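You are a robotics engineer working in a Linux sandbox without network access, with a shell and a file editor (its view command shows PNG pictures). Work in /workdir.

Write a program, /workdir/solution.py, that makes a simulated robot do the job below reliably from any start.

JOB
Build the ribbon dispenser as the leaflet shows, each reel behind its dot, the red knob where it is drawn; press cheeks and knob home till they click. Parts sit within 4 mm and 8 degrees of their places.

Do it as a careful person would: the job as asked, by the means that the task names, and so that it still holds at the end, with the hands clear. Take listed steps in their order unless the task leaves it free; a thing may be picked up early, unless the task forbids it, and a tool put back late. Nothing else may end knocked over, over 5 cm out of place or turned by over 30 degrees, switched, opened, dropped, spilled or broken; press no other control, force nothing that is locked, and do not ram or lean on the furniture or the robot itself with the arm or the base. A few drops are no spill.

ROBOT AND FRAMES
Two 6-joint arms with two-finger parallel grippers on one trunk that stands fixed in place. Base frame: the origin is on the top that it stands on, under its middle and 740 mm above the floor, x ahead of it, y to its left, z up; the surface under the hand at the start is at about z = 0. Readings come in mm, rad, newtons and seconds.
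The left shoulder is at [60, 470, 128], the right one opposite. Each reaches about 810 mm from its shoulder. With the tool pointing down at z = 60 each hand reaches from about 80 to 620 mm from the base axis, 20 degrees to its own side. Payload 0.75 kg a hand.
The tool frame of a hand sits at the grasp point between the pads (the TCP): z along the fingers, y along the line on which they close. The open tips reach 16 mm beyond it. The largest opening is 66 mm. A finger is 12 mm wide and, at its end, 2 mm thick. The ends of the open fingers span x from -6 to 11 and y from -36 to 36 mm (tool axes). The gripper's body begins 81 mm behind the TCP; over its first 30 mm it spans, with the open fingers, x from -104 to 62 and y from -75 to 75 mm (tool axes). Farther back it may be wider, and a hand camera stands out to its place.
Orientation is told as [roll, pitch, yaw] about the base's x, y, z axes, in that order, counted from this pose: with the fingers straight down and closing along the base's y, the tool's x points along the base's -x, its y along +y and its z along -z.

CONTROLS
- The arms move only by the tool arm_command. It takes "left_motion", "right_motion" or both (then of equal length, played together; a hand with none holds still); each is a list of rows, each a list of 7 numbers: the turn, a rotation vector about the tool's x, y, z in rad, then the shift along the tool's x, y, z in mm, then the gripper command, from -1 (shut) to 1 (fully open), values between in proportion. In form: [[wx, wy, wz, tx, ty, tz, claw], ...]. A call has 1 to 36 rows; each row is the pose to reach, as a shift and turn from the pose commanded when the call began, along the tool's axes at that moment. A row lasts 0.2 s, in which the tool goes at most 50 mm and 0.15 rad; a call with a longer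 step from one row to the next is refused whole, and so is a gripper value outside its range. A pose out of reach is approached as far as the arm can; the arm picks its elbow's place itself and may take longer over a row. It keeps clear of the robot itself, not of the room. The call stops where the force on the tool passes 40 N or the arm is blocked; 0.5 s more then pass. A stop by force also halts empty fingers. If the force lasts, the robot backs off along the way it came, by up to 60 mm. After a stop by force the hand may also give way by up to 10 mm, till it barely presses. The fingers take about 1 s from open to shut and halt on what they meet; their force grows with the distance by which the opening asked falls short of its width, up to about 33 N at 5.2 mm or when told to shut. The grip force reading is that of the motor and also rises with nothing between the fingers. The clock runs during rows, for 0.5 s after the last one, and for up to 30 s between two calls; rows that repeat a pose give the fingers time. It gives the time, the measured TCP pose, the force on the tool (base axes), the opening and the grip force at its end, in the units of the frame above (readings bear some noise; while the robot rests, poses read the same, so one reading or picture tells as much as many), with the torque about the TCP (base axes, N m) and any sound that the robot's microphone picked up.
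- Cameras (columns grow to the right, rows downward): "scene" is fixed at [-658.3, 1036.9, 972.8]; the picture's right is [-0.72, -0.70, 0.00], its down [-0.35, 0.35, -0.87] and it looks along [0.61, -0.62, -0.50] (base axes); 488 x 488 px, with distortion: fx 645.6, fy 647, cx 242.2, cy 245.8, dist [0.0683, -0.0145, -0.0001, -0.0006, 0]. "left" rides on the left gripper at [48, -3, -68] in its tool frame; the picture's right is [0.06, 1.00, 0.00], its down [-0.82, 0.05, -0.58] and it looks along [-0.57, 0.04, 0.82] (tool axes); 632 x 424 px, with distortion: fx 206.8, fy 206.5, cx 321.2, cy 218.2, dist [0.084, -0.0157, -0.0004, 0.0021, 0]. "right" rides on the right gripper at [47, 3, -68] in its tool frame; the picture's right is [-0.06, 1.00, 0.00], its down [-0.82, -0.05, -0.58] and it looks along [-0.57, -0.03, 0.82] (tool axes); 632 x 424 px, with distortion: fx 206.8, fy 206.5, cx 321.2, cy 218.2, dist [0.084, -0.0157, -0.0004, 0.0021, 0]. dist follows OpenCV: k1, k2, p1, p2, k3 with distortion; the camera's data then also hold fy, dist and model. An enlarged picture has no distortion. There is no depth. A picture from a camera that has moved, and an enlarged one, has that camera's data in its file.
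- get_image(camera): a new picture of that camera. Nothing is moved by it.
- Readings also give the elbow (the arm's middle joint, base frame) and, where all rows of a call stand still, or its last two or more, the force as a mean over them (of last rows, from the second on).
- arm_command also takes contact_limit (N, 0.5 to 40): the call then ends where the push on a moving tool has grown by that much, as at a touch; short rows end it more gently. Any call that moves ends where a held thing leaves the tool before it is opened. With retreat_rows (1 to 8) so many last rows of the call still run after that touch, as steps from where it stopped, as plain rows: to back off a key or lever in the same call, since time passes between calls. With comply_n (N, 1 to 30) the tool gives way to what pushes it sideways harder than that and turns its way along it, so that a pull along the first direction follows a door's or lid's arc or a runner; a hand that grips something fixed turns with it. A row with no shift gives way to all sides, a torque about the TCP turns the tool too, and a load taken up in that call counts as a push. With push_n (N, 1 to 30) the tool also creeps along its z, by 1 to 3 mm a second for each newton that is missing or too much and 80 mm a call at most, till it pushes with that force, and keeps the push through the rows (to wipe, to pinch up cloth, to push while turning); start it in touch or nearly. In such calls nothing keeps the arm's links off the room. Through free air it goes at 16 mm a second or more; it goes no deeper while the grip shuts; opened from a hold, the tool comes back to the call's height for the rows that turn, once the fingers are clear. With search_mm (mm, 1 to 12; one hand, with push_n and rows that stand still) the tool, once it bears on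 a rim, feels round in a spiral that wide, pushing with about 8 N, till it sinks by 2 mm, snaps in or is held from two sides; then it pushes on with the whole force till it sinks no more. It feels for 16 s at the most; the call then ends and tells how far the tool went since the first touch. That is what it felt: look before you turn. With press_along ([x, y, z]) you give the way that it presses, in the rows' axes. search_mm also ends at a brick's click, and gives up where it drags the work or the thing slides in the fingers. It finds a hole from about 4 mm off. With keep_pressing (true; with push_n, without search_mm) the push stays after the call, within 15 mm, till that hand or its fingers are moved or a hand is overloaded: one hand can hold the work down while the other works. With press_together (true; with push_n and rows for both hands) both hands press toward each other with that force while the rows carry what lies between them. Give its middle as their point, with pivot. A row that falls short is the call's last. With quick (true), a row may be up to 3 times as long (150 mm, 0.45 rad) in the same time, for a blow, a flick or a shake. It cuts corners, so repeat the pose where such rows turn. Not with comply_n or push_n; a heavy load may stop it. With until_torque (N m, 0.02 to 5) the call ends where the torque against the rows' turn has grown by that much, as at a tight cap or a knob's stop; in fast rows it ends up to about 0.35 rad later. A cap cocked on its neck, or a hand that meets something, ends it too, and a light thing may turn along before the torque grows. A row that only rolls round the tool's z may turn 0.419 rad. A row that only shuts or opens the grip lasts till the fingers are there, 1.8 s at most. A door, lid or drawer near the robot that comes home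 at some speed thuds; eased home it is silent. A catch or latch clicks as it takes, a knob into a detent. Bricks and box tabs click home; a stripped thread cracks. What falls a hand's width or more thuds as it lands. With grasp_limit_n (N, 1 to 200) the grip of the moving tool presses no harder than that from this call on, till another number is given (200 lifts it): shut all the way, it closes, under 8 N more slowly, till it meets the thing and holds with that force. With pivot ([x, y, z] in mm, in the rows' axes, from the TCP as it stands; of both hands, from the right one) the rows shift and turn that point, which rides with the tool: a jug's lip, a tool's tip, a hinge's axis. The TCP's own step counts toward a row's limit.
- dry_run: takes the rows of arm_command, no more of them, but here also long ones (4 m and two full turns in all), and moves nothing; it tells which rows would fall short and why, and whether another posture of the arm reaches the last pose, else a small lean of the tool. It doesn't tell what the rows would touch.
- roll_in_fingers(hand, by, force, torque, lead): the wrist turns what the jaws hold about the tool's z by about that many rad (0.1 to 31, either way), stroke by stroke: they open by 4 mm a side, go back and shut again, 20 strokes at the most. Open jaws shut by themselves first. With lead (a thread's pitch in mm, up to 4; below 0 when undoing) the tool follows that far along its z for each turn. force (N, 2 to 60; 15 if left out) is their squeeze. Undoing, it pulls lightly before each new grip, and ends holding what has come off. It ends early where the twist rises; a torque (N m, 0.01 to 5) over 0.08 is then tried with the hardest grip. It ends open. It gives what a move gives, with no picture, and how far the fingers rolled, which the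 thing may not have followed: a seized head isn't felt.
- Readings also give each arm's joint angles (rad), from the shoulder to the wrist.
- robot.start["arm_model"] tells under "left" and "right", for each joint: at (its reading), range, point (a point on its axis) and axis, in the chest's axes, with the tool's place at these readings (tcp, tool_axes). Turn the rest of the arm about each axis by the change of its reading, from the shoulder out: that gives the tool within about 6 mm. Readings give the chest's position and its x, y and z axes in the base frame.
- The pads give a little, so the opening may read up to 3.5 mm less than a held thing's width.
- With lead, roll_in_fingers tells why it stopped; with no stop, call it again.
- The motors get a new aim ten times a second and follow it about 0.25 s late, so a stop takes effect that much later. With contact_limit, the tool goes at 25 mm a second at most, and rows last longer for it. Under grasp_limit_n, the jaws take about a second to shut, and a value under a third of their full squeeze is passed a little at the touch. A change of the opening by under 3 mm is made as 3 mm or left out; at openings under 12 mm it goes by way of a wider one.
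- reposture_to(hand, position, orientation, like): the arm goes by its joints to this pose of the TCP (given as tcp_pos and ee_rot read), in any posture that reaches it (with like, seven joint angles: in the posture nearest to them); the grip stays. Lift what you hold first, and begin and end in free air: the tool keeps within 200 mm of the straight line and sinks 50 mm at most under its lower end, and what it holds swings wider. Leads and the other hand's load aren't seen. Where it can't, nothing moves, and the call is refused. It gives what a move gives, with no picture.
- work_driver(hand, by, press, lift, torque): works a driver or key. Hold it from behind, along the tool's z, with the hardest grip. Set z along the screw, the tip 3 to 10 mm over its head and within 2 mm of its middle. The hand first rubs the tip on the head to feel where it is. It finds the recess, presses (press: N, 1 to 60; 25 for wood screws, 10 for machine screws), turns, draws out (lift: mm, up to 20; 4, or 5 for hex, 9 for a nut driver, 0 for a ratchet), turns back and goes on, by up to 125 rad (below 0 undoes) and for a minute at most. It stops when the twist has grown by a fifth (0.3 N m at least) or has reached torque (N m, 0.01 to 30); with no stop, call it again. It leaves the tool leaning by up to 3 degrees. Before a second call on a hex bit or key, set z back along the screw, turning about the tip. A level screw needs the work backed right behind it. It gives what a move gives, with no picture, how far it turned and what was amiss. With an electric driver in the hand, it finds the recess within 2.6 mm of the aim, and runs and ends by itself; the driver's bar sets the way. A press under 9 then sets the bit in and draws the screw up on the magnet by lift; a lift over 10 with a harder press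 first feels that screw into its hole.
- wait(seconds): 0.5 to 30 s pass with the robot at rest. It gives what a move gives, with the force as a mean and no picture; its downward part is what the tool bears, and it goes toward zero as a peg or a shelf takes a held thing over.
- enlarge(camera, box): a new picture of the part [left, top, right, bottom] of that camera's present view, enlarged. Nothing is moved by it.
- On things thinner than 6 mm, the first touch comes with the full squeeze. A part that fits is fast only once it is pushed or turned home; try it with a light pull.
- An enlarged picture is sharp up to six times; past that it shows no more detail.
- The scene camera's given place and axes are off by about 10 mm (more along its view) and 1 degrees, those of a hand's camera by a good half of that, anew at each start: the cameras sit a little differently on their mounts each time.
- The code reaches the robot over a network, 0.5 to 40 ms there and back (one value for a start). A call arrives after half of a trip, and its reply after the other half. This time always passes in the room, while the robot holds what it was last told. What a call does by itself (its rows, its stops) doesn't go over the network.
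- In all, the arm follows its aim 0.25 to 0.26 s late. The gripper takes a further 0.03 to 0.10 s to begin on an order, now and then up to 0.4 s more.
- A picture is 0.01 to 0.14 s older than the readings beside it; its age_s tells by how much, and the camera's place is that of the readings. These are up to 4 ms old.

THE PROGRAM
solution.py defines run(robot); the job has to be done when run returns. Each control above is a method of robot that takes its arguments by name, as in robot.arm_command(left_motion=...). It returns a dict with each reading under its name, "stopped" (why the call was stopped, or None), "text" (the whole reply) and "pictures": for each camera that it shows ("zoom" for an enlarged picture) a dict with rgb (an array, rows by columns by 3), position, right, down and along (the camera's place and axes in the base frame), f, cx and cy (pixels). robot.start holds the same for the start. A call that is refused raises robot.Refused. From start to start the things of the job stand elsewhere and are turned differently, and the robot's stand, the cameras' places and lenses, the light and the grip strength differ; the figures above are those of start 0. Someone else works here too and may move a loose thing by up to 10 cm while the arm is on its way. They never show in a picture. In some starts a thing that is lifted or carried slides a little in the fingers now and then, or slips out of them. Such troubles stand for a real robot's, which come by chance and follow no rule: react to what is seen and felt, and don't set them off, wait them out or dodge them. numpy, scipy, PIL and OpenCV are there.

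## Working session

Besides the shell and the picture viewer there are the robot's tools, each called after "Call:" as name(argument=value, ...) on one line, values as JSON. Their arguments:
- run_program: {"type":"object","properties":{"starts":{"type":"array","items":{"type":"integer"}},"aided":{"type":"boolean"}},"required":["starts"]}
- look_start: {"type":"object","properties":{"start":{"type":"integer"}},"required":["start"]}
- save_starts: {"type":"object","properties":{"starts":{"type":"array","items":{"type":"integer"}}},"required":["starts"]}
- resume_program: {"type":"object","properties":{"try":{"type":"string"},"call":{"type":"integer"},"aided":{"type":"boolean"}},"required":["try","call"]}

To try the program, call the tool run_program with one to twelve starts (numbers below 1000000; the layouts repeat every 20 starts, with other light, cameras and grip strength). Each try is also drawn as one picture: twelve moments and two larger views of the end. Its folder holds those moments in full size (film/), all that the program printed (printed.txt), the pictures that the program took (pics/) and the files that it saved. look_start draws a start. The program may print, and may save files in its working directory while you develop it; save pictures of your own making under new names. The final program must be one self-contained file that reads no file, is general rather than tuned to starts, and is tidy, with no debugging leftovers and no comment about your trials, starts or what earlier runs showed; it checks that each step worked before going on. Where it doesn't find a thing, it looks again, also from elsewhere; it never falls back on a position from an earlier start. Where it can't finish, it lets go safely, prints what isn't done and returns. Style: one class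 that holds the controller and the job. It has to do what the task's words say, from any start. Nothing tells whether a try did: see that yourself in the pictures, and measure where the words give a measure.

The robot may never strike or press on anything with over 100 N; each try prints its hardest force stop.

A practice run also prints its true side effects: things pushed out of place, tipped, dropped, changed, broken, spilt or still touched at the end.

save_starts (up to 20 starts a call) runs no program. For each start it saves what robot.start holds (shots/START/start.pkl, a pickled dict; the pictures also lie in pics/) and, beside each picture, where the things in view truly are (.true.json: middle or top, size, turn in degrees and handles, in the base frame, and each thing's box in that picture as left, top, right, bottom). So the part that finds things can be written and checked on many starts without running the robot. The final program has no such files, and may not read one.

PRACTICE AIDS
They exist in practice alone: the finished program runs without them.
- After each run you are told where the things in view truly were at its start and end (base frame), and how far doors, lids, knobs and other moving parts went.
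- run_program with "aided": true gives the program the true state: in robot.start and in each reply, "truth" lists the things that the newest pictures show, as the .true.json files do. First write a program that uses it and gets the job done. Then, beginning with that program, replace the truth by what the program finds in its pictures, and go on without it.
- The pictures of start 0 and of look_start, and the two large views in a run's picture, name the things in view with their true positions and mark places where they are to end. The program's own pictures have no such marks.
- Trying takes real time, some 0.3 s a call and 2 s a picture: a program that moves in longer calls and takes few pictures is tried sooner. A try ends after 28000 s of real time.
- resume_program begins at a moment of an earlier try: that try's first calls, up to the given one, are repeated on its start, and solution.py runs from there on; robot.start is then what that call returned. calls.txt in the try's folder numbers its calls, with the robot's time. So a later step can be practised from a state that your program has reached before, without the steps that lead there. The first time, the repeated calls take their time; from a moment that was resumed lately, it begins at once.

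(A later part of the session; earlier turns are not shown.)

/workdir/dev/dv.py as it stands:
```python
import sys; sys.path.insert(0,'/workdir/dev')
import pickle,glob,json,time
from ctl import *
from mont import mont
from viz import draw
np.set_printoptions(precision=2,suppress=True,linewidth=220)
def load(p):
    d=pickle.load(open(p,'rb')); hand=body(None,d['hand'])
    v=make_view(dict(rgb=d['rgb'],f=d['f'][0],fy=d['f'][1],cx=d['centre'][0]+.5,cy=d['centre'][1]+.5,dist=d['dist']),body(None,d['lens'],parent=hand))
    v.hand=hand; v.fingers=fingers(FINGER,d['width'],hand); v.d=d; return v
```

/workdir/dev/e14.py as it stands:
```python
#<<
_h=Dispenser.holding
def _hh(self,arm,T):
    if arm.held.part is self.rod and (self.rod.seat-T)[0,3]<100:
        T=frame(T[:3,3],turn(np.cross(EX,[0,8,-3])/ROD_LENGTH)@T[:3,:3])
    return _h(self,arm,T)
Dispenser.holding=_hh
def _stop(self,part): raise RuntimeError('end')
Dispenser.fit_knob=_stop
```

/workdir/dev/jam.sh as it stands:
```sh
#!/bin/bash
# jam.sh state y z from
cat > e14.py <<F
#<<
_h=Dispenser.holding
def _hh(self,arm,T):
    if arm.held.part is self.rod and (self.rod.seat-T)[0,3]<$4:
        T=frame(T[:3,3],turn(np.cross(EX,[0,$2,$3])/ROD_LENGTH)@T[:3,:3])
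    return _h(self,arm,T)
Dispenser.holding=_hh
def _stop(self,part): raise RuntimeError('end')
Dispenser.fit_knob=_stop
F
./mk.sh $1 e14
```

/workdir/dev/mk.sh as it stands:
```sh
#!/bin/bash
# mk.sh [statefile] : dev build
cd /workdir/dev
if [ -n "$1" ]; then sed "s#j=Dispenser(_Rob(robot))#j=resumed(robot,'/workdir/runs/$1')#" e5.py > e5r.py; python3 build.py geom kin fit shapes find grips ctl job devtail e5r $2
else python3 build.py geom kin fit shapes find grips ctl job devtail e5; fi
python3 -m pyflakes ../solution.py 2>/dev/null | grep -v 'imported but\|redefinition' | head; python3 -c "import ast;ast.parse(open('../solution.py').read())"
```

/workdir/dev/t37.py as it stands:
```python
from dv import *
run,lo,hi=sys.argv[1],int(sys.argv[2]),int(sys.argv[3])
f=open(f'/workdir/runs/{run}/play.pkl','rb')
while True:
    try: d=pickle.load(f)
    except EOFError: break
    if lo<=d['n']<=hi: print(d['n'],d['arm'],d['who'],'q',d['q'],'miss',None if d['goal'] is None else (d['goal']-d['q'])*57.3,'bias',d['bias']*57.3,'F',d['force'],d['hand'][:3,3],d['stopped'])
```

Call:
resume_program(try="029_start63", call=312)

```text
start 63: the program ran to its end; ended at 763 s after 202 calls; force stops 0; side effects: none; picture: runs/033_start63/film.png
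truly, at the start (base frame, mm): dispenser base middle [235.0, -66.0, 14.0], turned -124.0 degrees; satin reel middle [421.0, -168.0, 36.0], turned -180.0 degrees; satin reel middle [421.0, -56.0, 36.0], turned -180.0 degrees; satin reel middle [421.0, -224.0, 36.0], turned -180.0 degrees; satin reel middle [421.0, -112.0, 36.0], turned -180.0 degrees; dispenser rod middle [382.0, 192.0, 27.0], turned 0.0 degrees; end cheek middle [461.0, 171.0, 39.0], turned -90.0 degrees; end cheek middle [460.0, 96.0, 39.0], turned -90.0 degrees; rod knob middle [463.0, 207.0, 19.0], turned 154.0 degrees; parts board middle [428.0, 191.0, 14.0], turned -90.0 degrees; reel rack middle [420.0, -140.0, 8.0], turned -90.0 degrees; dispenser leaflet middle [631.0, -3.0, 133.0], turned -92.0 degrees; teal t-shirt middle [330.0, 573.0, 36.0], its own corners (two of the hem, then the upper outer ends) [[335.0, 494.0, 5.0], [327.0, 566.0, 5.0], [429.0, 622.0, 5.0], [254.0, 518.0, 5.0]], the middle of its top edge [353.0, 657.0, 9.0], 20% lying open; washing tub middle [340.0, 570.0, 35.0], turned 0.0 degrees
truly, at the end (base frame, mm): dispenser base middle [230.0, 2.0, 14.0], turned -87.0 degrees; satin reel middle [230.0, 64.0, 48.0], turned 2.0 degrees; satin reel middle [233.0, 22.0, 48.0], turned -179.0 degrees; satin reel middle [234.0, -19.0, 48.0], turned 1.0 degrees; satin reel middle [237.0, -60.0, 48.0], turned -176.0 degrees; dispenser rod middle [234.0, 5.0, 47.0], turned 4.0 degrees; end cheek middle [228.0, 104.0, 39.0], turned -87.0 degrees; end cheek middle [240.0, -100.0, 39.0], turned -87.0 degrees; rod knob middle [463.0, 207.0, 19.0], turned 154.0 degrees; reel rack middle [420.0, -140.0, 8.0], turned -90.0 degrees; parts board middle [428.0, 191.0, 14.0], turned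 -90.0 degrees; dispenser leaflet middle [631.0, -3.0, 133.0], turned -92.0 degrees
FAILED
```

```bash
cd /workdir/dev && ./jam.sh 029_start63/state0312.pk 8 -3 100
```

```text
(no output)
```

Call:
resume_program(try="029_start63", call=312)

```text
start 63: the program ran to its end; ended at 1312 s after 414 calls; force stops 0; side effects: none; picture: runs/034_start63/film.png
truly, at the start (base frame, mm): dispenser base middle [235.0, -66.0, 14.0], turned -124.0 degrees; satin reel middle [421.0, -168.0, 36.0], turned -180.0 degrees; satin reel middle [421.0, -56.0, 36.0], turned -180.0 degrees; satin reel middle [421.0, -224.0, 36.0], turned -180.0 degrees; satin reel middle [421.0, -112.0, 36.0], turned -180.0 degrees; dispenser rod middle [382.0, 192.0, 27.0], turned 0.0 degrees; end cheek middle [461.0, 171.0, 39.0], turned -90.0 degrees; end cheek middle [460.0, 96.0, 39.0], turned -90.0 degrees; rod knob middle [463.0, 207.0, 19.0], turned 154.0 degrees; parts board middle [428.0, 191.0, 14.0], turned -90.0 degrees; reel rack middle [420.0, -140.0, 8.0], turned -90.0 degrees; dispenser leaflet middle [631.0, -3.0, 133.0], turned -92.0 degrees; teal t-shirt middle [330.0, 573.0, 36.0], its own corners (two of the hem, then the upper outer ends) [[335.0, 494.0, 5.0], [327.0, 566.0, 5.0], [429.0, 622.0, 5.0], [254.0, 518.0, 5.0]], the middle of its top edge [353.0, 657.0, 9.0], 20% lying open; washing tub middle [340.0, 570.0, 35.0], turned 0.0 degrees
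truly, at the end (base frame, mm): dispenser base middle [238.0, -3.0, 14.0], turned -90.0 degrees; satin reel middle [427.0, 316.0, 28.0], turned -69.0 degrees; satin reel middle [452.0, 209.0, 36.0], turned 174.0 degrees; satin reel middle [463.0, 158.0, 29.0], turned -134.0 degrees; satin reel middle [410.0, 3.0, 11.0], turned 5.0 degrees; dispenser rod middle [226.0, -27.0, 36.0], turned -115.0 degrees; end cheek middle [178.0, -11.0, 31.0], turned -8.0 degrees; end cheek middle [242.0, 98.0, 39.0], turned -90.0 degrees; rod knob middle [507.0, 227.0, 19.0], turned 152.0 degrees; checked napkin middle [309.0, -583.0, 20.0], its own corners [[237.0, -534.0, 1.0], [278.0, -643.0, 1.0], [277.0, -619.0, 38.0], [365.0, -463.0, 3.0]], 22% lying open; parts board middle [471.0, 212.0, 14.0], turned -92.0 degrees; reel rack middle [420.0, -140.0, 8.0], turned -90.0 degrees
Setback: the rod does not go through.
Setback: the rod is not in the fingers.
Setback: the pink cheek is out of reach.
Setback: the purple cheek is not where it was.
Setback: the purple cheek is out of reach.
Setback: the purple cheek is out of reach.
Setback: the purple cheek is out of reach.
Not done: purple cheek, pink reel, yellow reel, teal reel, purple reel, rod, knob.
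```

```bash
cd /workdir/dev && for r in 033 034; do echo == $r; grep '\] rod \|JAM\|SETBACK\|seat rod' ../runs/${r}_start63/out.txt | sed 's/  */ /g' | cut -c1-110; done
```

```text
== 033
[345] rod 235 [-0.11 -0.08 -1.58 -0.25 -1.71 -0.72] [-0.2 0.7 -0.4]
[348] rod 227 [-0.1 0.07 -1.49 -1.38 -0.45 0.05] [-0.7 2.5 0.7]
[351] rod 219 [ 0.24 1.08 -1.43 -6.82 0.12 -3.02] [ 0. 8.3 -0.4]
[353] JAM 9.665222516142535 [0. 0. 0.09 2.12 0.04 0. ]
[358] rod 228 [ 0.17 -1.08 -1.45 -0.86 1.62 -0.09] [ 0. -1.3 -0.6]
[361] rod 220 [-0.09 -0.87 -1.07 -1.54 0.75 0.45] [-0.4 0.3 -1.4]
[364] rod 204 [-0.26 -1.3 -1.11 -1.15 -0.06 -0.2 ] [0.2 0.7 0. ]
[367] rod 188 [-0.25 -1.03 -0.97 -1.48 0.77 -0.13] [ 0.9 0.9 -1. ]
[370] rod 172 [ 0.01 -1.15 -1.25 -0.89 0.65 0.17] [ 0.6 1. -0.4]
[373] rod 156 [ 0.11 -1.18 -1.24 -0. 1.21 -0.05] [ 0.8 1. -0.5]
[376] rod 140 [-0.22 -1.28 -1.47 -1.07 1.37 -0.35] [ 2. 1. -0.7]
[379] rod 124 [ 0.16 -1.13 -1.54 -0.75 1.29 -0.29] [ 1.7 1.9 -0.9]
[382] rod 108 [ 0.01 -1.04 -1.51 -0.35 0.93 -0.48] [2.8 1.7 0.6]
[385] rod 92 [ 0.11 -0.98 -1.78 -0.54 1.14 -0.77] [2.7 1.2 0.3]
[388] rod 76 [-0.15 -1.07 -1.38 -2.24 2.67 0.44] [ 3.9 1. -1. ]
[391] rod 60 [-0.02 -1.22 -1.43 -1.43 2.02 -0.36] [ 5.1 1.9 -0.3]
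[394] rod 44 [ 0.38 -0.88 -1.54 -1.03 1.68 -0.6 ] [ 5.1 1.6 -1.4]
[397] rod 36 [-0.02 -1.06 -2.04 -0.47 -1.84 -0.76] [ 4.8 1.1 -1.7]
[400] rod 28 [-0.01 -1.22 -1.48 -0.53 3.01 0.41] [ 5.6 3. -0.6]
[403] rod 20 [-0.2 -0.73 -1.78 -3.76 2.99 -0.97] [5. 7.8 4. ]
[406] rod 18 [-0.23 -0.4 -1.4 -7.64 1.67 -1.25] [ 1.9 15.6 6.8]
[408] JAM 8.426018203532394 [-0. 0. -0.01 -0.1 0.06 -0. ]
[414] rod 25 [-0.24 1.06 -3.42 -2.38 -2.27 -1.93] [2.4 1.5 0. ]
[417] rod 17 [-0.08 1.36 -3.16 -6.71 0.33 -2.07] [2.2 7.3 1.8]
[419] JAM 7.396681322006685 [ 0. 0. 0.06 -0.01 -0.06 0. ]
[425] rod 23 [-0.11 0.66 -0.85 -1.84 -1.47 -1.04] [ 2.5 0.3 -1.2]
[428] rod 15 [-0.59 1.63 -0.85 -9.26 -1.21 -1.44] [-1.7 11.6 6. ]
[430] JAM 10.293397680007672 [-0. 0. -0.24 0.26 1.01 0. ]
[436] rod 25 [ 0.08 1.24 -2.09 -2.11 -1.32 0.61] [-0.3 2. -0.7]
[439] rod 17 [ 0.33 1.88 -1.96 -7.56 4.16 -0.97] [-1.1 9.3 3.1]
[441] JAM 8.565020066651925 [ 0. 0. -0.35 0.28 0.14 0. ]
[445] rod 24 [ 0.12 -0.59 -0.44 -2.02 0.35 -1.09] [ 1.7 0.4 -2. ]
[448] rod 22 [-0.33 -0.19 -0.59 -3.36 -0.5 -0.97] [-0.4 3.3 0. ]
[451] rod 19 [-0.49 0.32 -0.63 -5.5 -0.16 -1.1 ] [-0.7 8.5 3.4]
[453] JAM 6.376902213548874 [-0. 0. 0.05 0.06 0.22 0. ]
[458] rod 25 [-0.08 -0.71 -2.63 -1.63 -0.1 0.68] [ 0.3 1.5 -0.2]
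[461] rod 17 [-0.31 0.68 -2.91 -7.64 3.1 -1.24] [-0.1 10.1 5. ]
[463] JAM 8.517443878186754 [ 0. 0. -0.01 0.06 0.21 0. ]
[469] rod 24 [-0.04 -1.61 -2.69 -3.16 1.53 0.04] [ 3.5 1.7 -0.3]
[472] rod 22 [-0.26 -1.1 -2.46 -2.7 0.24 -0.65] [1.6 4.2 3.3]
[475] rod 19 [-0.14 -0.78 -2.62 -5.35 2.46 -0.99] [ 2.2 11.4 7. ]
[477] JAM 6.166751404944193 [ 0. 0. 0.06 -0.04 0.04 -0. ]
[482] rod 24 [-0. 2.11 -3.2 -3.91 -0.5 -0.98] [ 2.1 0.8 -1.3]
[485] rod 22 [ 0.06 1.95 -2.73 -2.35 0.48 -0.97] [ 2.2 2.9 -0.3]
[488] rod 19 [-0.25 2.4 -2.6 -4.82 1.41 -1.31] [2.6 7.7 2.4]
[490] JAM 6.004099834006695 [-0. 0. -0.07 0.09 0.12 0. ]
[496] rod 24 [-0.17 0.29 -0.06 -2.41 -0.88 -0.94] [1.4 1.3 0.4]
[499] rod 16 [-0.05 0.51 0.07 -4.57 2.3 -0.73] [1. 4.7 0.1]
[502] rod 14 [-0.16 0.49 0.27 -2.33 1.67 -0.76] [ 1.5 2.9 -0.4]
[505] rod 6 [ 0.22 0.35 0.01 -1.53 2.02 -0.68] [4.6 4.1 0.6]
[508] rod 0 [ 0.22 0.15 0.25 -0.44 1.28 -0.44] [ 3.4 4.4 -1.9]
[514] seat rod 0.91 0.91 [-0. 0.83 0.61 -0.35 -0.95 -1.21]
== 034
[353] rod 235 [-0.14 -0.04 0.33 -0.32 -0.42 -0.93] [-0.4 0.2 -0.3]
[356] rod 227 [ 0.08 0.08 0.16 0.07 -0.01 -0.32] [ 0.6 0.6 -0.7]
[359] rod 219 [ 0.09 0.18 -0.33 -1.1 -0. 0.19] [ 0.5 0.5 -0.4]
[362] rod 203 [-0.16 -0.1 -0.11 0.5 -0.4 0.11] [-0.3 1. -1.5]
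[365] rod 187 [ 0.11 -0.15 -0.18 -0.63 -0.35 -0.69] [0. 1. 0.1]
[368] rod 171 [-0.26 0.05 -0.14 -0.55 -0.49 -0.09] [-1.6 1.2 -0.3]
[371] rod 155 [ 0.02 0.06 0.12 0.28 -1.24 0.27] [-1.2 1.4 -1. ]
[374] rod 139 [-0.08 -0.04 -0.14 1.05 -0.24 -1.11] [-2. 0.4 -0.7]
[377] rod 123 [-0.24 -0. 0.01 -0.51 -0.69 -0.99] [-0.8 0.1 -1. ]
[380] rod 107 [-0.18 0.34 -0.1 0.42 -0.59 0.28] [-1.6 1.1 -0.5]
[383] rod 91 [ 0.14 0.87 1.26 -0.84 -2.55 -0.49] [-2. 1.2 -0.6]
[386] rod 75 [-0.09 1.14 1.58 0.19 -2.55 -1.28] [-2.3 0.8 -0.3]
[389] rod 59 [-0.36 0.82 1.9 -0.9 -2.39 -0.91] [-2.2 1.7 -1.3]
[392] rod 43 [-0.25 0.8 1.79 -0.83 -1.62 -1.59] [-3.9 2.8 0.2]
[395] rod 35 [-0.29 1.5 1.99 -2.89 -2.91 -2.38] [-6.1 5. -1.2]
[398] rod 33 [-0.13 1.62 1.99 -4.27 1.4 -2.67] [-3.8 7.2 -0.6]
[401] rod 30 [-0.01 1.15 1.89 -2.51 2.69 -1.08] [-3.3 8.5 -0.4]
[403] JAM 6.310268561612233 [ 0. -0. 0.06 2.68 1.24 0. ]
[409] rod 36 [-0.22 -0.37 2.05 -3.16 -0.7 0.86] [-4.2 2.3 -2.4]
[412] rod 28 [-0.07 0.04 2.36 -0.8 0.9 0. ] [-2.8 1.6 -0.4]
[415] rod 20 [ 0.16 -0.09 2.16 -3.4 1.08 -0.56] [-3.9 4.6 -0.5]
[418] rod 17 [-0.27 0.65 2.53 -6.34 -0.62 -1.27] [-5.6 11.2 2.8]
[420] JAM 7.23810489949841 [ 0. -0. -0.07 0.03 0.09 0. ]
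[426] rod 23 [-0.54 1.94 1.14 -5.42 -0.18 -0.82] [-4.2 2.5 0.4]
[428] JAM 6.498952222744947 [ 0. 0. -0. -0.08 0.11 -0. ]
[434] rod 29 [-0.22 1.82 2.82 -5.85 -0.58 -1.37] [-5.5 2.5 -0.4]
[437] rod 26 [-0.04 1.3 3.46 -2.02 2.16 -1.09] [-4.2 1.5 -1. ]
[440] rod 24 [-0.03 1.12 3.41 -0.56 2.01 -0.15] [-3. 0.8 -1. ]
[443] rod 16 [-0.12 2.66 3.18 -6.1 -0.23 -1.99] [-4.1 8.4 -0.7]
[445] JAM 8.590039967021454 [ 0. -0. -0.19 1.12 -0.44 0. ]
[451] rod 23 [-0.09 2.46 1.94 -5.06 0.29 0.5 ] [-2.5 1.2 -3.1]
[454] rod 21 [-0.14 2.09 2.17 -2.41 0.91 0.31] [-3.3 1.9 -1.2]
[457] rod 18 [-0.15 2.22 2.28 -4.37 1.33 0.07] [-3.3 5.9 -0.8]
[460] rod 16 [-0.13 2.88 2.61 -6.48 2.36 -2.38] [-3.6 9.4 -0.3]
[462] JAM 7.783592755202619 [-0. -0. 0.21 -0.1 -0.31 -0. ]
[468] rod 23 [-0.63 1.15 3.11 -6.47 -1.43 -0.05] [-2.5 2.2 -4. ]
[470] JAM 7.122897488983085 [ 0. -0. 0.16 -0.36 -1.39 -0. ]
[476] rod 29 [ 0.44 -0.05 1.14 -1.31 0.69 0.68] [ 0.2 1.2 -3. ]
[479] rod 21 [-0.09 0.65 1.67 -3.07 0.52 -0.46] [-0.5 3.5 -1.2]
[482] rod 18 [-0.55 1.06 1.5 -5.68 0.3 -1.89] [-2.3 8.3 -0.8]
[484] JAM 6.77843437316443 [ 0. 0. -0.15 0.09 0.2 0. ]
[490] rod 24 [ 0. -0.95 0.98 -2.79 -0.19 0.99] [-1.9 0.7 -1.7]
[493] rod 22 [-0.01 -0.52 0.86 -1.67 2.27 -0.09] [-1.4 3.1 -0.4]
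[496] rod 19 [ 0.1 -0.27 0.99 -4.27 5.43 -0.43] [1.2 4.1 1.1]
[499] rod 17 [ 0.22 -0.08 1.38 -6.82 5.21 -0.48] [ 0.6 8.7 -0.2]
[501] JAM 8.164102960587883 [0. 0. 0.02 0.06 0.21 0. ]
[507] rod 24 [-0.29 2.79 0.88 -1.47 -1.84 0.18] [-2.5 1.4 -0.7]
[510] rod 16 [-0.64 3.8 1.42 -8.88 0.94 -1.82] [-3.9 8. -1.1]
[512] JAM 10.451205008739151 [ 0. 0. -0.06 0.05 0.23 0. ]
[518] rod 25 [-0.59 1.18 4.13 -4.98 -1.11 -0.27] [-3.2 3.8 -4.1]
[521] rod 23 [-0.21 1.14 4.81 -3.42 2.18 -0.45] [-3.1 2. -1.6]
[524] rod 20 [-0.09 0.96 4.68 -2.61 1. -0.45] [-3.2 2.6 -2.2]
[527] rod 18 [-0.1 1.26 4.44 -4.67 1.34 -0.88] [-3.7 6.3 -0.7]
[529] JAM 6.261322858480781 [ 0. -0. -0.58 0.51 1.01 0. ]
[535] rod 23 [-0.44 3.62 2.93 -6.29 -0.29 -0.58] [-2.7 4. -5.6]
[537] JAM 6.536633810300032 [-0. -0. 0.86 -0.93 0.22 -0. ]
[542] rod 29 [-0.29 -0.19 3.16 -5.14 1.43 -0.06] [-3.1 2.1 -3.5]
[545] rod 26 [ 0.28 -0.72 3.65 -2.85 3.63 0.07] [-1.6 2.7 -3.6]
[548] rod 24 [ 0.15 -1.2 3.69 -1.85 3.95 0.18] [-0.4 2.4 -3.1]
[551] rod 16 [ 0.09 -0.14 3.55 -6.34 2.75 0.04] [-2.1 8.5 -2.2]
[553] JAM 9.076266796780686 [ 0. 0. -0.84 1.38 1.15 0. ]
[558] rod 24 [-0.05 0.67 -0.24 -1.69 0.63 0.51] [0.1 0.8 0.1]
[561] rod 16 [-0.42 2.1 0.21 -7.75 2.67 -1.3 ] [-1.7 7.4 -0.6]
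[563] JAM 9.158277961357356 [-0. 0. 0.09 -0. 0. -0. ]
[563] SETBACK the rod does not go through
[574] SETBACK the rod is not in the fingers
[621] SETBACK the pink cheek is out of reach
[684] SETBACK the purple cheek is not where it was
[697] SETBACK the purple cheek is out of reach
[710] SETBACK the purple cheek is out of reach
[721] SETBACK the purple cheek is out of reach
```

```bash
cd /workdir/dev && awk '/^\[563\]/{f=1} /^\[58[0-9]\]/{exit} f' ../runs/034_start63/out.txt | grep -v '  fit ' | cut -c1-220; python3 t37.py 034_start63 560 578 | cut -c1-260; grep 'held rod' ../runs/034_start63/out.txt | sed 's/  */ /g' | awk 'NR>12 && NR<44' | cut -c1-70 | paste - - 
```

```text
[563] held rod 0.95 [-0.1  -0.16  0.25  0.21 -0.19  0.04]
[563] JAM 9.158277961357356 [-0.    0.    0.09 -0.    0.   -0.  ]
[563]   !! fit_rod rod the rod does not go through
[563] SETBACK the rod does not go through
[563] > recover 
[565] < open_to right (66.0,) -> 65.5 grip 0.1
[566] > find_base 
[567] < sight_base right False 
[569]    >> arm_command {} None heard: pop
[572] < sight_base right False 
[573] < sight_base right True (279.8,272.8,0.1) z[ 0. -0.  1.] yaw -45.2 rest 13 misfit 0.2 off [ 0.1   0.21 -0.07 -0.37 -0.07  0.46]
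[573] STATE ['pink cheek']
[573] > put_aside left
[573] > set_down left
[574]    >> arm_command {} None heard: pop
[574]   !! set_down left the rod is not in the fingers
[574]   !! put_aside left the rod is not in the fingers
[574] SETBACK the rod is not in the fingers
[574] > recover 
[575] < open_to left (39.5,) -> 39.5 grip 0.0
[577] < open_to left (66.0,) -> 65.5 grip 0.1
[577] > find_base 
[578] < sight_base left True (283.1,270.9,0.2) z[0.01 0.   1.  ] yaw -44.8 rest 14 misfit 1.5 off [ 0.15 -0.22  0.09 -0.27 -0.05  0.21]
[578] STATE ['pink cheek']
[578] > put_aside left
[578] > put_aside right
[578] > shift_base 
[578] > find_base 
[579] < sight_base left True (283.1,271.0,0.2) z[0. 0. 1.] yaw -44.8 rest 14 misfit 1.5 off [ 0.15 -0.22  0.1  -0.27 -0.05  0.22]
[579] > learn_arm left
561 left move q [ 1.14  0.47  1.56 -0.16  1.51 -0.37] miss [ 0.66 -0.04 -0.58  0.32 -0.71  0.45] bias [-0.05 -0.63 -0.98 -0.01  0.62  0.29] F [-1.7  7.4 -0.6] [246.65 134.73  53.05] None
565 right g q [ 1.03  0.55  1.37  0.    1.24 -2.1 ] miss [-0.13 -0.76  0.64  0.2  -0.44  0.09] bias [ 0.12 -0.59 -0.58 -0.01 -0.04 -0.  ] F [0.7 0.9 0.3] [310.79 -52.83  51.46] None
566 right move q [ 1.03  0.5   1.26  0.    1.4  -2.1 ] miss [-0.02 -0.57 -0.5   0.02  0.15 -0.13] bias [ 0.12 -0.59 -0.58 -0.01 -0.04 -0.  ] F [-0.7 -0.9 -2.1] [309.96 -53.81 104.07] None
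569 left travel q [ 0.48 -0.7   2.22 -0.07  1.46  0.49] miss [-0.2   0.4   0.81 -0.36 -0.44 -0.59] bias [ 0.21 -0.65 -1.23  0.17  0.37  0.54] F [ 0.7 -0.8  0.3] [229.61 398.11 215.61] None
571 right travel q [ 1.19  0.29  1.25  0.01  1.44 -0.03] miss [-0.1  -0.48 -0.07 -0.04 -0.04  0.18] bias [ 0.12 -0.59 -0.58 -0.01 -0.04 -0.  ] F [ 0.3  0.3 -0.4] [236.6  -27.63 209.66] None
574 left travel q [1.04 0.07 2.18 0.12 1.29 0.21] miss [-0.77  0.27  1.05 -0.7  -0.55 -0.44] bias [ 0.21 -0.65 -1.23  0.17  0.37  0.54] F [-3.3 -0.4  4.5] [162.15 253.89  50.38] None
575 left g q [1.04 0.07 2.18 0.12 1.28 0.21] miss [-0.78  0.28  1.04 -0.89 -0.44 -0.44] bias [ 0.21 -0.65 -1.23  0.17  0.37  0.54] F [ 1.2 -0.4 -0.2] [161.75 253.29  50.28] None
576 left move q [1.02 0.04 2.   0.11 1.49 0.23] miss [-0.25 -0.36  0.63 -0.07 -0.01 -0.41] bias [ 0.21 -0.65 -1.23  0.17  0.37  0.54] F [-1.4  0.3 -1. ] [179.8  233.73 105.9 ] None
577 left g q [1.02 0.04 2.   0.11 1.5  0.23] miss [-0.3  -0.41  0.72 -0.06 -0.41 -0.47] bias [ 0.21 -0.65 -1.23  0.17  0.37  0.54] F [ 1.2  0.2 -0.6] [179.2  234.33 106.49] None
[382] held rod 0.96 [ 0. -0.2 0.01 -0.02 0. -0.05]	[385] held rod 0.97 [ 0.05 -1.03 0.16 -0.08 -0.04 -0.11]
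[388] held rod 0.96 [ 0.08 -1.38 0.29 -0.02 -0.05 -0.35]	[391] held rod 0.94 [ 0.05 -1.04 0.22 0.05 -0.01 -0.3 ]
[394] held rod 0.96 [ 0.05 -1.24 0.23 -0.1 -0.06 -0. ]	[397] held rod 0.95 [ 0.09 -2.22 0.46 -0.01 -0.08 -0.37]
[400] held rod 0.94 [ 0.16 -2.42 1.08 0.16 -0.19 -0.6 ]	[403] held rod 0.95 [ 0.09 -2.24 0.67 0.1 -0.1 -0.47]
[411] held rod 0.94 [-0.13 0.39 -1.44 -0.02 0.23 0.06]	[414] held rod 0.95 [-0.02 -0.02 -0.2 0.04 0.04 -0.12]
[417] held rod 0.93 [-0. 0.07 -0.03 -0.05 0. 0.12]	[420] held rod 0.95 [-0.01 -0.61 -0.14 -0. 0.03 -0.02]
[428] held rod 0.92 [-0.01 -1.15 -0.32 0.06 0.07 -0.29]	[436] held rod 0.93 [ 0.03 -1.48 0.44 -0.01 -0.09 -0.22]
[439] held rod 0.91 [ 0.01 -1.38 0.13 -0.01 -0.04 -0.2 ]	[442] held rod 0.9 [ 0.01 -0.87 -0.09 -0.03 0.05 -0.05]
[445] held rod 0.92 [ 0.03 -2.33 -0.21 -0. 0.03 -0.15]	[453] held rod 0.92 [ 0.02 -1.34 -0.07 0.05 0.04 -0.43]
[456] held rod 0.89 [ 0.01 -1.3 -0.01 -0.03 0.01 -0.13]	[459] held rod 0.89 [ 0.01 -1.33 -0.02 0.06 0. -0.27]
[462] held rod 0.88 [-0.03 -2.44 0.3 0.16 -0.07 -0.42]	[470] held rod 0.92 [ 0.08 -0.97 -0.42 -0.06 0.11 -0.4 ]
[478] held rod 0.94 [ 0.02 0.36 -0.15 -0.05 -0.09 -0.01]	[481] held rod 0.9 [ 0.01 -0.32 -0.05 -0. 0.04 0.05]
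[484] held rod 0.9 [ 0.03 -0.94 -0.12 0.05 0.01 -0.14]	[492] held rod 0.93 [-0.02 1.52 0.06 -0.03 -0.03 0.19]
[495] held rod 0.93 [ 0. 0.37 -0.02 0.03 0.01 0.05]	[498] held rod 0.93 [-0.07 0.2 0.4 0.12 -0.08 0.06]
[501] held rod 0.93 [-0.08 0.08 0.51 0.12 -0.13 0.03]	[509] held rod 0.92 [ 0.13 -1.32 -0.66 -0.12 0.24 -0.07]
[512] held rod 0.9 [-0.02 -2.47 0.17 0.14 -0.11 -0.23]	
```

```bash
cd /workdir/dev && sed -n 1,113p fit.py | head -120; sed -n 136,320p fit.py
```

```text
from geom import *
#<<
# ---------------------------------------------------------------- shapes
# A shape is a set of edge samples (place, tangent, outward side, expected colour step outward in
# Lab, weight), of round barrels whose outline depends on the view, and of convex
# solids that hide what lies behind them.

ANY_STEP = (0.0, 0.0, 0.0)
DARKER, LIGHTER = (-1.0, 0.0, 0.0), (1.0, 0.0, 0.0)


def samples(points, tangent, outward, step=ANY_STEP, weight=1.0):
    points = np.atleast_2d(points)
    columns = [np.broadcast_to(np.asarray(c, float), points.shape) for c in (tangent, outward, step)]
    return np.hstack([points, *columns, np.full((len(points), 1), weight)])


def line(a, b, outward, step=ANY_STEP, weight=1.0, gap=3.0):
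    a, b = np.array(a, float), np.array(b, float)
    n = max(2, int(np.linalg.norm(b - a) / gap))
    t = (np.arange(n)[:, None] + 0.7) / (n + 0.4)
    return samples(a + t * (b - a), unit(b - a), outward, step, weight)


def rectangle(x0, x1, y0, y1, z, step=ANY_STEP, weight=1.0, gap=3.0):
    return np.vstack([line((x0, y0, z), (x1, y0, z), -EY, step, weight, gap),
                      line((x0, y1, z), (x1, y1, z), EY, step, weight, gap),
                      line((x0, y0, z), (x0, y1, z), -EX, step, weight, gap),
                      line((x1, y0, z), (x1, y1, z), EX, step, weight, gap)])


def arc(centre, radius, n, step=ANY_STEP, weight=1.0, u=EX, v=EY, span=2 * np.pi):
    a = (np.arange(n)[:, None] + 0.5) * span / n
    outward = np.cos(a) * u + np.sin(a) * v
    return samples(centre + radius * outward, np.cos(a) * v - np.sin(a) * u, outward, step, weight)


def solid(points, shrink=0.3):
    planes = np.unique(np.round(ConvexHull(points).equations, 5), axis=0)
    return planes + [0, 0, 0, shrink]


def block(x0, x1, y0, y1, z0, z1):
    return solid([(x, y, z) for x in (x0, x1) for y in (y0, y1) for z in (z0, z1)])


def drum(*profile):
    a = np.arange(16) * np.pi / 8
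    return solid([(r * np.cos(t), r * np.sin(t), z) for z, r in profile for t in a])


def barrel(start, axis, u, v, weight=1.0, gap=2.0):
    """A round wall from a point along an axis, with the half-axes u and v."""
    return frame(start, np.column_stack([u, v, axis])), weight, gap


def round_wall(z0, z1, radius, weight=1.0):
    return barrel(z0 * EZ, (z1 - z0) * EZ, radius * EX, radius * EY, weight)


def shape(edges, solids, barrels=()):
    edges = np.vstack(edges)
    return Record(edges=edges, solids=list(solids), barrels=list(barrels),
                  middle=(edges[:, :3].min(0) + edges[:, :3].max(0)) / 2)


def outline(form, eye):
    """All edge samples of a shape as seen from a point given in its own frame."""
    parts = [form.edges]
    for M, weight, gap in form.barrels:
        seen_from = apply(np.linalg.inv(M), eye)
        far = np.hypot(*seen_from[:2])
        for side in (-1, 1) if far > 1.2 else ():
            a = heading(seen_from) + side * np.arccos(1 / far)
            out = np.array([np.cos(a), np.sin(a), 0])
            parts.append(line(apply(M, out), apply(M, out + EZ), unit(M[:3, :3] @ out), ANY_STEP, weight, gap))
    return np.vstack(parts)


def body(form, T, turn_sd=0.0, shift_sd=0.0, parent=None):
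    """A shape at pose T (in its parent's frame), free to move by so much about and along the
    parent's axes."""
    sd = np.r_[np.broadcast_to(turn_sd, 3), np.broadcast_to(shift_sd, 3)].astype(float)
    return Record(form=form, T=T.copy(), prior=T.copy(), sd=sd, parent=parent, cov=np.diag(sd ** 2))


def world(thing):
    return thing.T if thing.parent is None else world(thing.parent) @ thing.T


def hidden(points, eye, things):
    """Which points lie behind a solid of one of the things."""
    out = np.zeros(len(points), bool)
    for thing in things:
        back = inv(world(thing))
        p, e = apply(back, points), apply(back, eye)
        for planes in thing.form.solids:
            start = p @ planes[:, :3].T + planes[:, 3]
            end = planes[:, :3] @ e + planes[:, 3]
            t = start / np.where(np.abs(start - end) < 1e-9, 1e-9, start - end)
            enter = np.where(start > 0, np.where(end > 0, 2.0, t), 0.0).max(axis=1)
            leave = np.where((start <= 0) & (end > 0), t, 1.0).min(axis=1)
            out |= enter < leave
    return out


# ---------------------------------------------------------------- pictures

def camera_pose(picture):
    u, _, v = np.linalg.svd(np.column_stack([picture['right'], picture['down'], picture['along']]))
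    return frame(picture['position'], u @ v)



def rays(view, pixels):
    seen = (np.asarray(pixels, float) - view.centre) / view.f
    xy = seen.copy()
    for _ in range(12):
        xy += 0.8 * (seen - distort(xy, view.dist))
    return unit(np.concatenate([xy, np.ones_like(xy[..., :1])], -1)) @ world(view.camera)[:3, :3].T


def eye_of(view):
    return world(view.camera)[:3, 3]


def at_height(view, pixels, z):
    d, eye = rays(view, pixels), eye_of(view)
    return eye + d * (z - eye[2]) / np.minimum(d[..., 2:], -1e-3)


def inside(view, uv, margin=3):
    return np.all((uv >= margin) & (uv <= view.size - 1 - margin), axis=-1)


def colours_at(image, uv):
    uv = np.asarray(uv, np.float32)
    grid = uv.reshape(len(uv), -1, 2)
    out = cv2.remap(image, grid[..., 0], grid[..., 1], cv2.INTER_LINEAR, borderMode=cv2.BORDER_REPLICATE)
    return out.reshape(*uv.shape[:-1], -1)


# ---------------------------------------------------------------- fitting shapes to pictures

def visible_edges(view, thing, others):
    T, eye = world(thing), eye_of(view)
    rows = outline(thing.form, apply(inv(T), eye))
    points = apply(T, rows[:, :3])
    uv = project(view, points)
    along = project(view, points + 0.2 * rows[:, 3:6] @ T[:3, :3].T) - uv
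    scale = view.f[0] / np.linalg.norm(points - eye, axis=1)
    keep = inside(view, uv, 4) & (np.linalg.norm(along, axis=1) > 0.03 * scale)
    keep[keep] = ~hidden(points[keep], eye, [thing] + [o for o in others if o is not thing])
    rows, points, uv, along = rows[keep], points[keep], uv[keep], unit(along[keep])
    normal = along[:, ::-1] * [1, -1]
    outward = project(view, points + 0.2 * rows[:, 6:9] @ T[:3, :3].T) - uv
    normal *= np.where(np.sum(normal * outward, 1) < 0, -1, 1)[:, None]
    return Record(view=view, thing=thing, local=rows[:, :3], uv=uv, along=along, normal=normal,
                  step=rows[:, 9:12], weight=rows[:, 12], scale=scale[keep])


def edge_strength(edges, reach):
    """The colour step across each edge sample at every whole pixel within reach."""
    k = np.arange(-reach - 2, reach + 3)
    spread = np.clip(edges.scale * 0.6, 1.0, 3.0)[:, None, None, None]
    uv = (edges.uv[:, None, None] + k[None, :, None, None] * edges.normal[:, None, None]
          + spread * np.array([-1, 0, 1])[None, None, :, None] * edges.along[:, None, None])
    profile = colours_at(edges.view.lab, uv).mean(axis=2)
    change = (profile[:, 2:] - profile[:, :-2]) / 2
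    strength = np.linalg.norm(change, axis=2)
    agrees = np.einsum('nkc,nc->nk', change, edges.step) >= 0
    return strength * agrees * inside(edges.view, uv[:, 1:-1, 1], 1)


def find_candidates(edges, reach, count=5):
    """Adds the strongest colour steps near each sample: how far outward they lie, and how clear."""
    s = edge_strength(edges, reach)
    a, b, c = s[:, :-2], s[:, 1:-1], s[:, 2:]
    peak = np.where((b > a) & (b >= c) & (b > 0.5), b, 0.0)
    offset = np.arange(-reach, reach + 1) + np.clip((c - a) / np.maximum(2 * (2 * b - a - c), 1e-6), -0.5, 0.5)
    best = np.argsort(-peak, axis=1)[:, :count]
    edges.offset = np.take_along_axis(offset, best, 1)
    peak = np.take_along_axis(peak, best, 1)
    edges.clear = peak ** 2 / (peak ** 2 + 2.5 ** 2)


def lineage(thing):
    return [] if thing is None else [thing] + lineage(thing.parent)


def misfit(edges, blur):
    """Each sample's distance to the steps near it (pixels), and how much that counts."""
    points = apply(world(edges.thing), edges.local)
    moved = np.sum((project(edges.view, points) - edges.uv) * edges.normal, 1)
    gap = edges.offset - moved[:, None]
    sd = np.hypot(blur * edges.scale, 0.6)
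    belief = edges.clear * np.exp(-0.5 * (gap / sd[:, None]) ** 2)
    total = belief.sum(1)
    return points, (belief * gap).sum(1) / np.maximum(total, 1e-9), total / (total + 0.15), sd


def improve(groups, free, blur):
    """One Gauss-Newton step on the poses of all free bodies."""
    index = {id(thing): 6 * i for i, thing in enumerate(free)}
    sd = np.maximum(np.concatenate([thing.sd for thing in free]), 1e-6)
    H = np.diag(1 / sd ** 2)
    g = np.concatenate([twist_between(thing.T, thing.prior) for thing in free]) / sd ** 2
    for edges in groups:
        points, gap, trust, spread = misfit(edges, blur)
        here = project(edges.view, points)
        slope = np.stack([np.sum((project(edges.view, points + 0.05 * e) - here) * edges.normal, 1)
                          for e in np.eye(3)], 1) / 0.05
        J = np.zeros((len(points), len(g)))
        for sign, chain in ((1, lineage(edges.thing)), (-1, lineage(edges.view.camera))):
            for thing in chain:
                if id(thing) in index:
                    axes = np.eye(3) if thing.parent is None else world(thing.parent)[:3, :3]
                    lever = np.cross(points - world(thing)[:3, 3], slope)
                    J[:, index[id(thing)]:index[id(thing)] + 6] += sign * np.hstack([lever @ axes, slope @ axes])
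        w = edges.weight * trust / (2 * spread) ** 2
        H += J.T @ (J * w[:, None])
        g += J.T @ (w * gap)
    cov = np.linalg.inv(H * np.outer(sd, sd)) * np.outer(sd, sd)
    step = cov @ g
    for thing in free:
        i = index[id(thing)]
        thing.T = nudged(thing.T, step[i:i + 6])
        thing.cov = cov[i:i + 6, i:i + 6]


def fit(views, things, others=(), blurs=(3.0, 1.5, 0.7, 0.35)):
    """Moves the free bodies (things, cameras and their parents) till the shapes' edges lie on the
    pictures' edges. blurs are the misfits (mm) to allow for, stage by stage. Each thing gets
    'seen', its number of visible samples, and 'match', the share of them that found an edge."""
    chains = [b for t in list(things) + [v.camera for v in views] for b in lineage(t)]
    free = list({id(b): b for b in chains if b.sd.any()}.values())
    groups = []
    for blur in blurs:
        groups = [visible_edges(view, thing, list(things) + list(others)) for view in views for thing in things]
        groups = [edges for edges in groups if len(edges.uv)]
        for edges in groups:
            find_candidates(edges, int(np.clip(3 * blur * edges.scale.max() + 3, 4, 60)), 8 if blur > 2 else 4)
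        for _ in range(5 if free else 0):
            improve(groups, free, blur)
    for thing in things:
        trust = [misfit(edges, blurs[-1])[2] for edges in groups if edges.thing is thing]
        trust = np.concatenate(trust) if trust else np.zeros(0)
        thing.seen, thing.match = len(trust), float(np.mean(trust > 0.5)) if len(trust) else 0.0
    return groups


def edge_scores(view, edges, placed, soft):
    """How well each set of placed sample points (sets, samples, 3) lies on the picture's edges,
    blurred by about soft pixels."""
    soft = 1.4 ** round(np.log(soft) / np.log(1.4))
    if soft not in view.slopes:
        lab = cv2.GaussianBlur(view.lab, (0, 0), soft)
        view.slopes[soft] = [cv2.Sobel(lab, cv2.CV_32F, *d, scale=np.hypot(soft, 1.0) / 8) for d in ((1, 0), (0, 1))]
    uv = project(view, placed)
    gx, gy = (colours_at(slope, uv) for slope in view.slopes[soft])
    normal, tangent = edges.normal.astype(np.float32), edges.along.astype(np.float32)
    across = gx * normal[:, :1] + gy * normal[:, 1:]
    along = gx * tangent[:, :1] + gy * tangent[:, 1:]
    strength = np.sqrt(np.einsum('tnc,tnc->tn', across, across)) - np.sqrt(np.einsum('tnc,tnc->tn', along, along))
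    strength = np.maximum(strength, 0) * (np.einsum('tnc,nc->tn', across, edges.step) >= 0) * inside(view, uv, 1)
    return strength / (strength + 3.0) @ edges.weight


def grid(*spans):
    """All twists on a grid; a span is (reach, step) or None, for the three turns and three shifts."""
    ticks = [np.arange(-round(s[0] / s[1]), round(s[0] / s[1]) + 1) * s[1] if s else [0.0] for s in spans]
    return np.stack(np.meshgrid(*ticks, indexing='ij'), -1).reshape(-1, 6)


def search(view, things, mover, twists, others=(), blur=1.5):
    """Tries twists of one body (the thing, or else the camera), leaves it at the best and returns
    how well the edges lie then, from 0 to 1."""
    axes = np.eye(3) if mover.parent is None else world(mover.parent)[:3, :3]
    turns = Rotation.from_rotvec(twists[:, :3] @ axes.T).as_matrix()
    shifts, origin = twists[:, 3:] @ axes.T, world(mover)[:3, 3]
    total, count = np.zeros(len(twists)), 25.0
    for thing in things:
        edges = visible_edges(view, thing, list(things) + list(others))
        if not len(edges.uv):
            continue
        thin = max(1, len(edges.uv) // 100)
        for name in ('local', 'normal', 'along', 'step', 'weight'):
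            setattr(edges, name, getattr(edges, name)[::thin])
        points = apply(world(thing), edges.local) - origin
        if mover is view.camera:
            placed = (points - shifts[:, None]) @ turns
        else:
            placed = points @ turns.transpose(0, 2, 1) + shifts[:, None]
        total += thin * edge_scores(view, edges, placed + origin, max(0.8, blur * np.median(edges.scale) / 2))
        count += thin * edges.weight.sum()
    total *= 1 - 0.04 * np.linalg.norm(twists / np.maximum(np.abs(twists).max(0), 1e-9), axis=1)
    mover.T = nudged(mover.T, twists[np.argmax(total)])
    return total.max() / count
```

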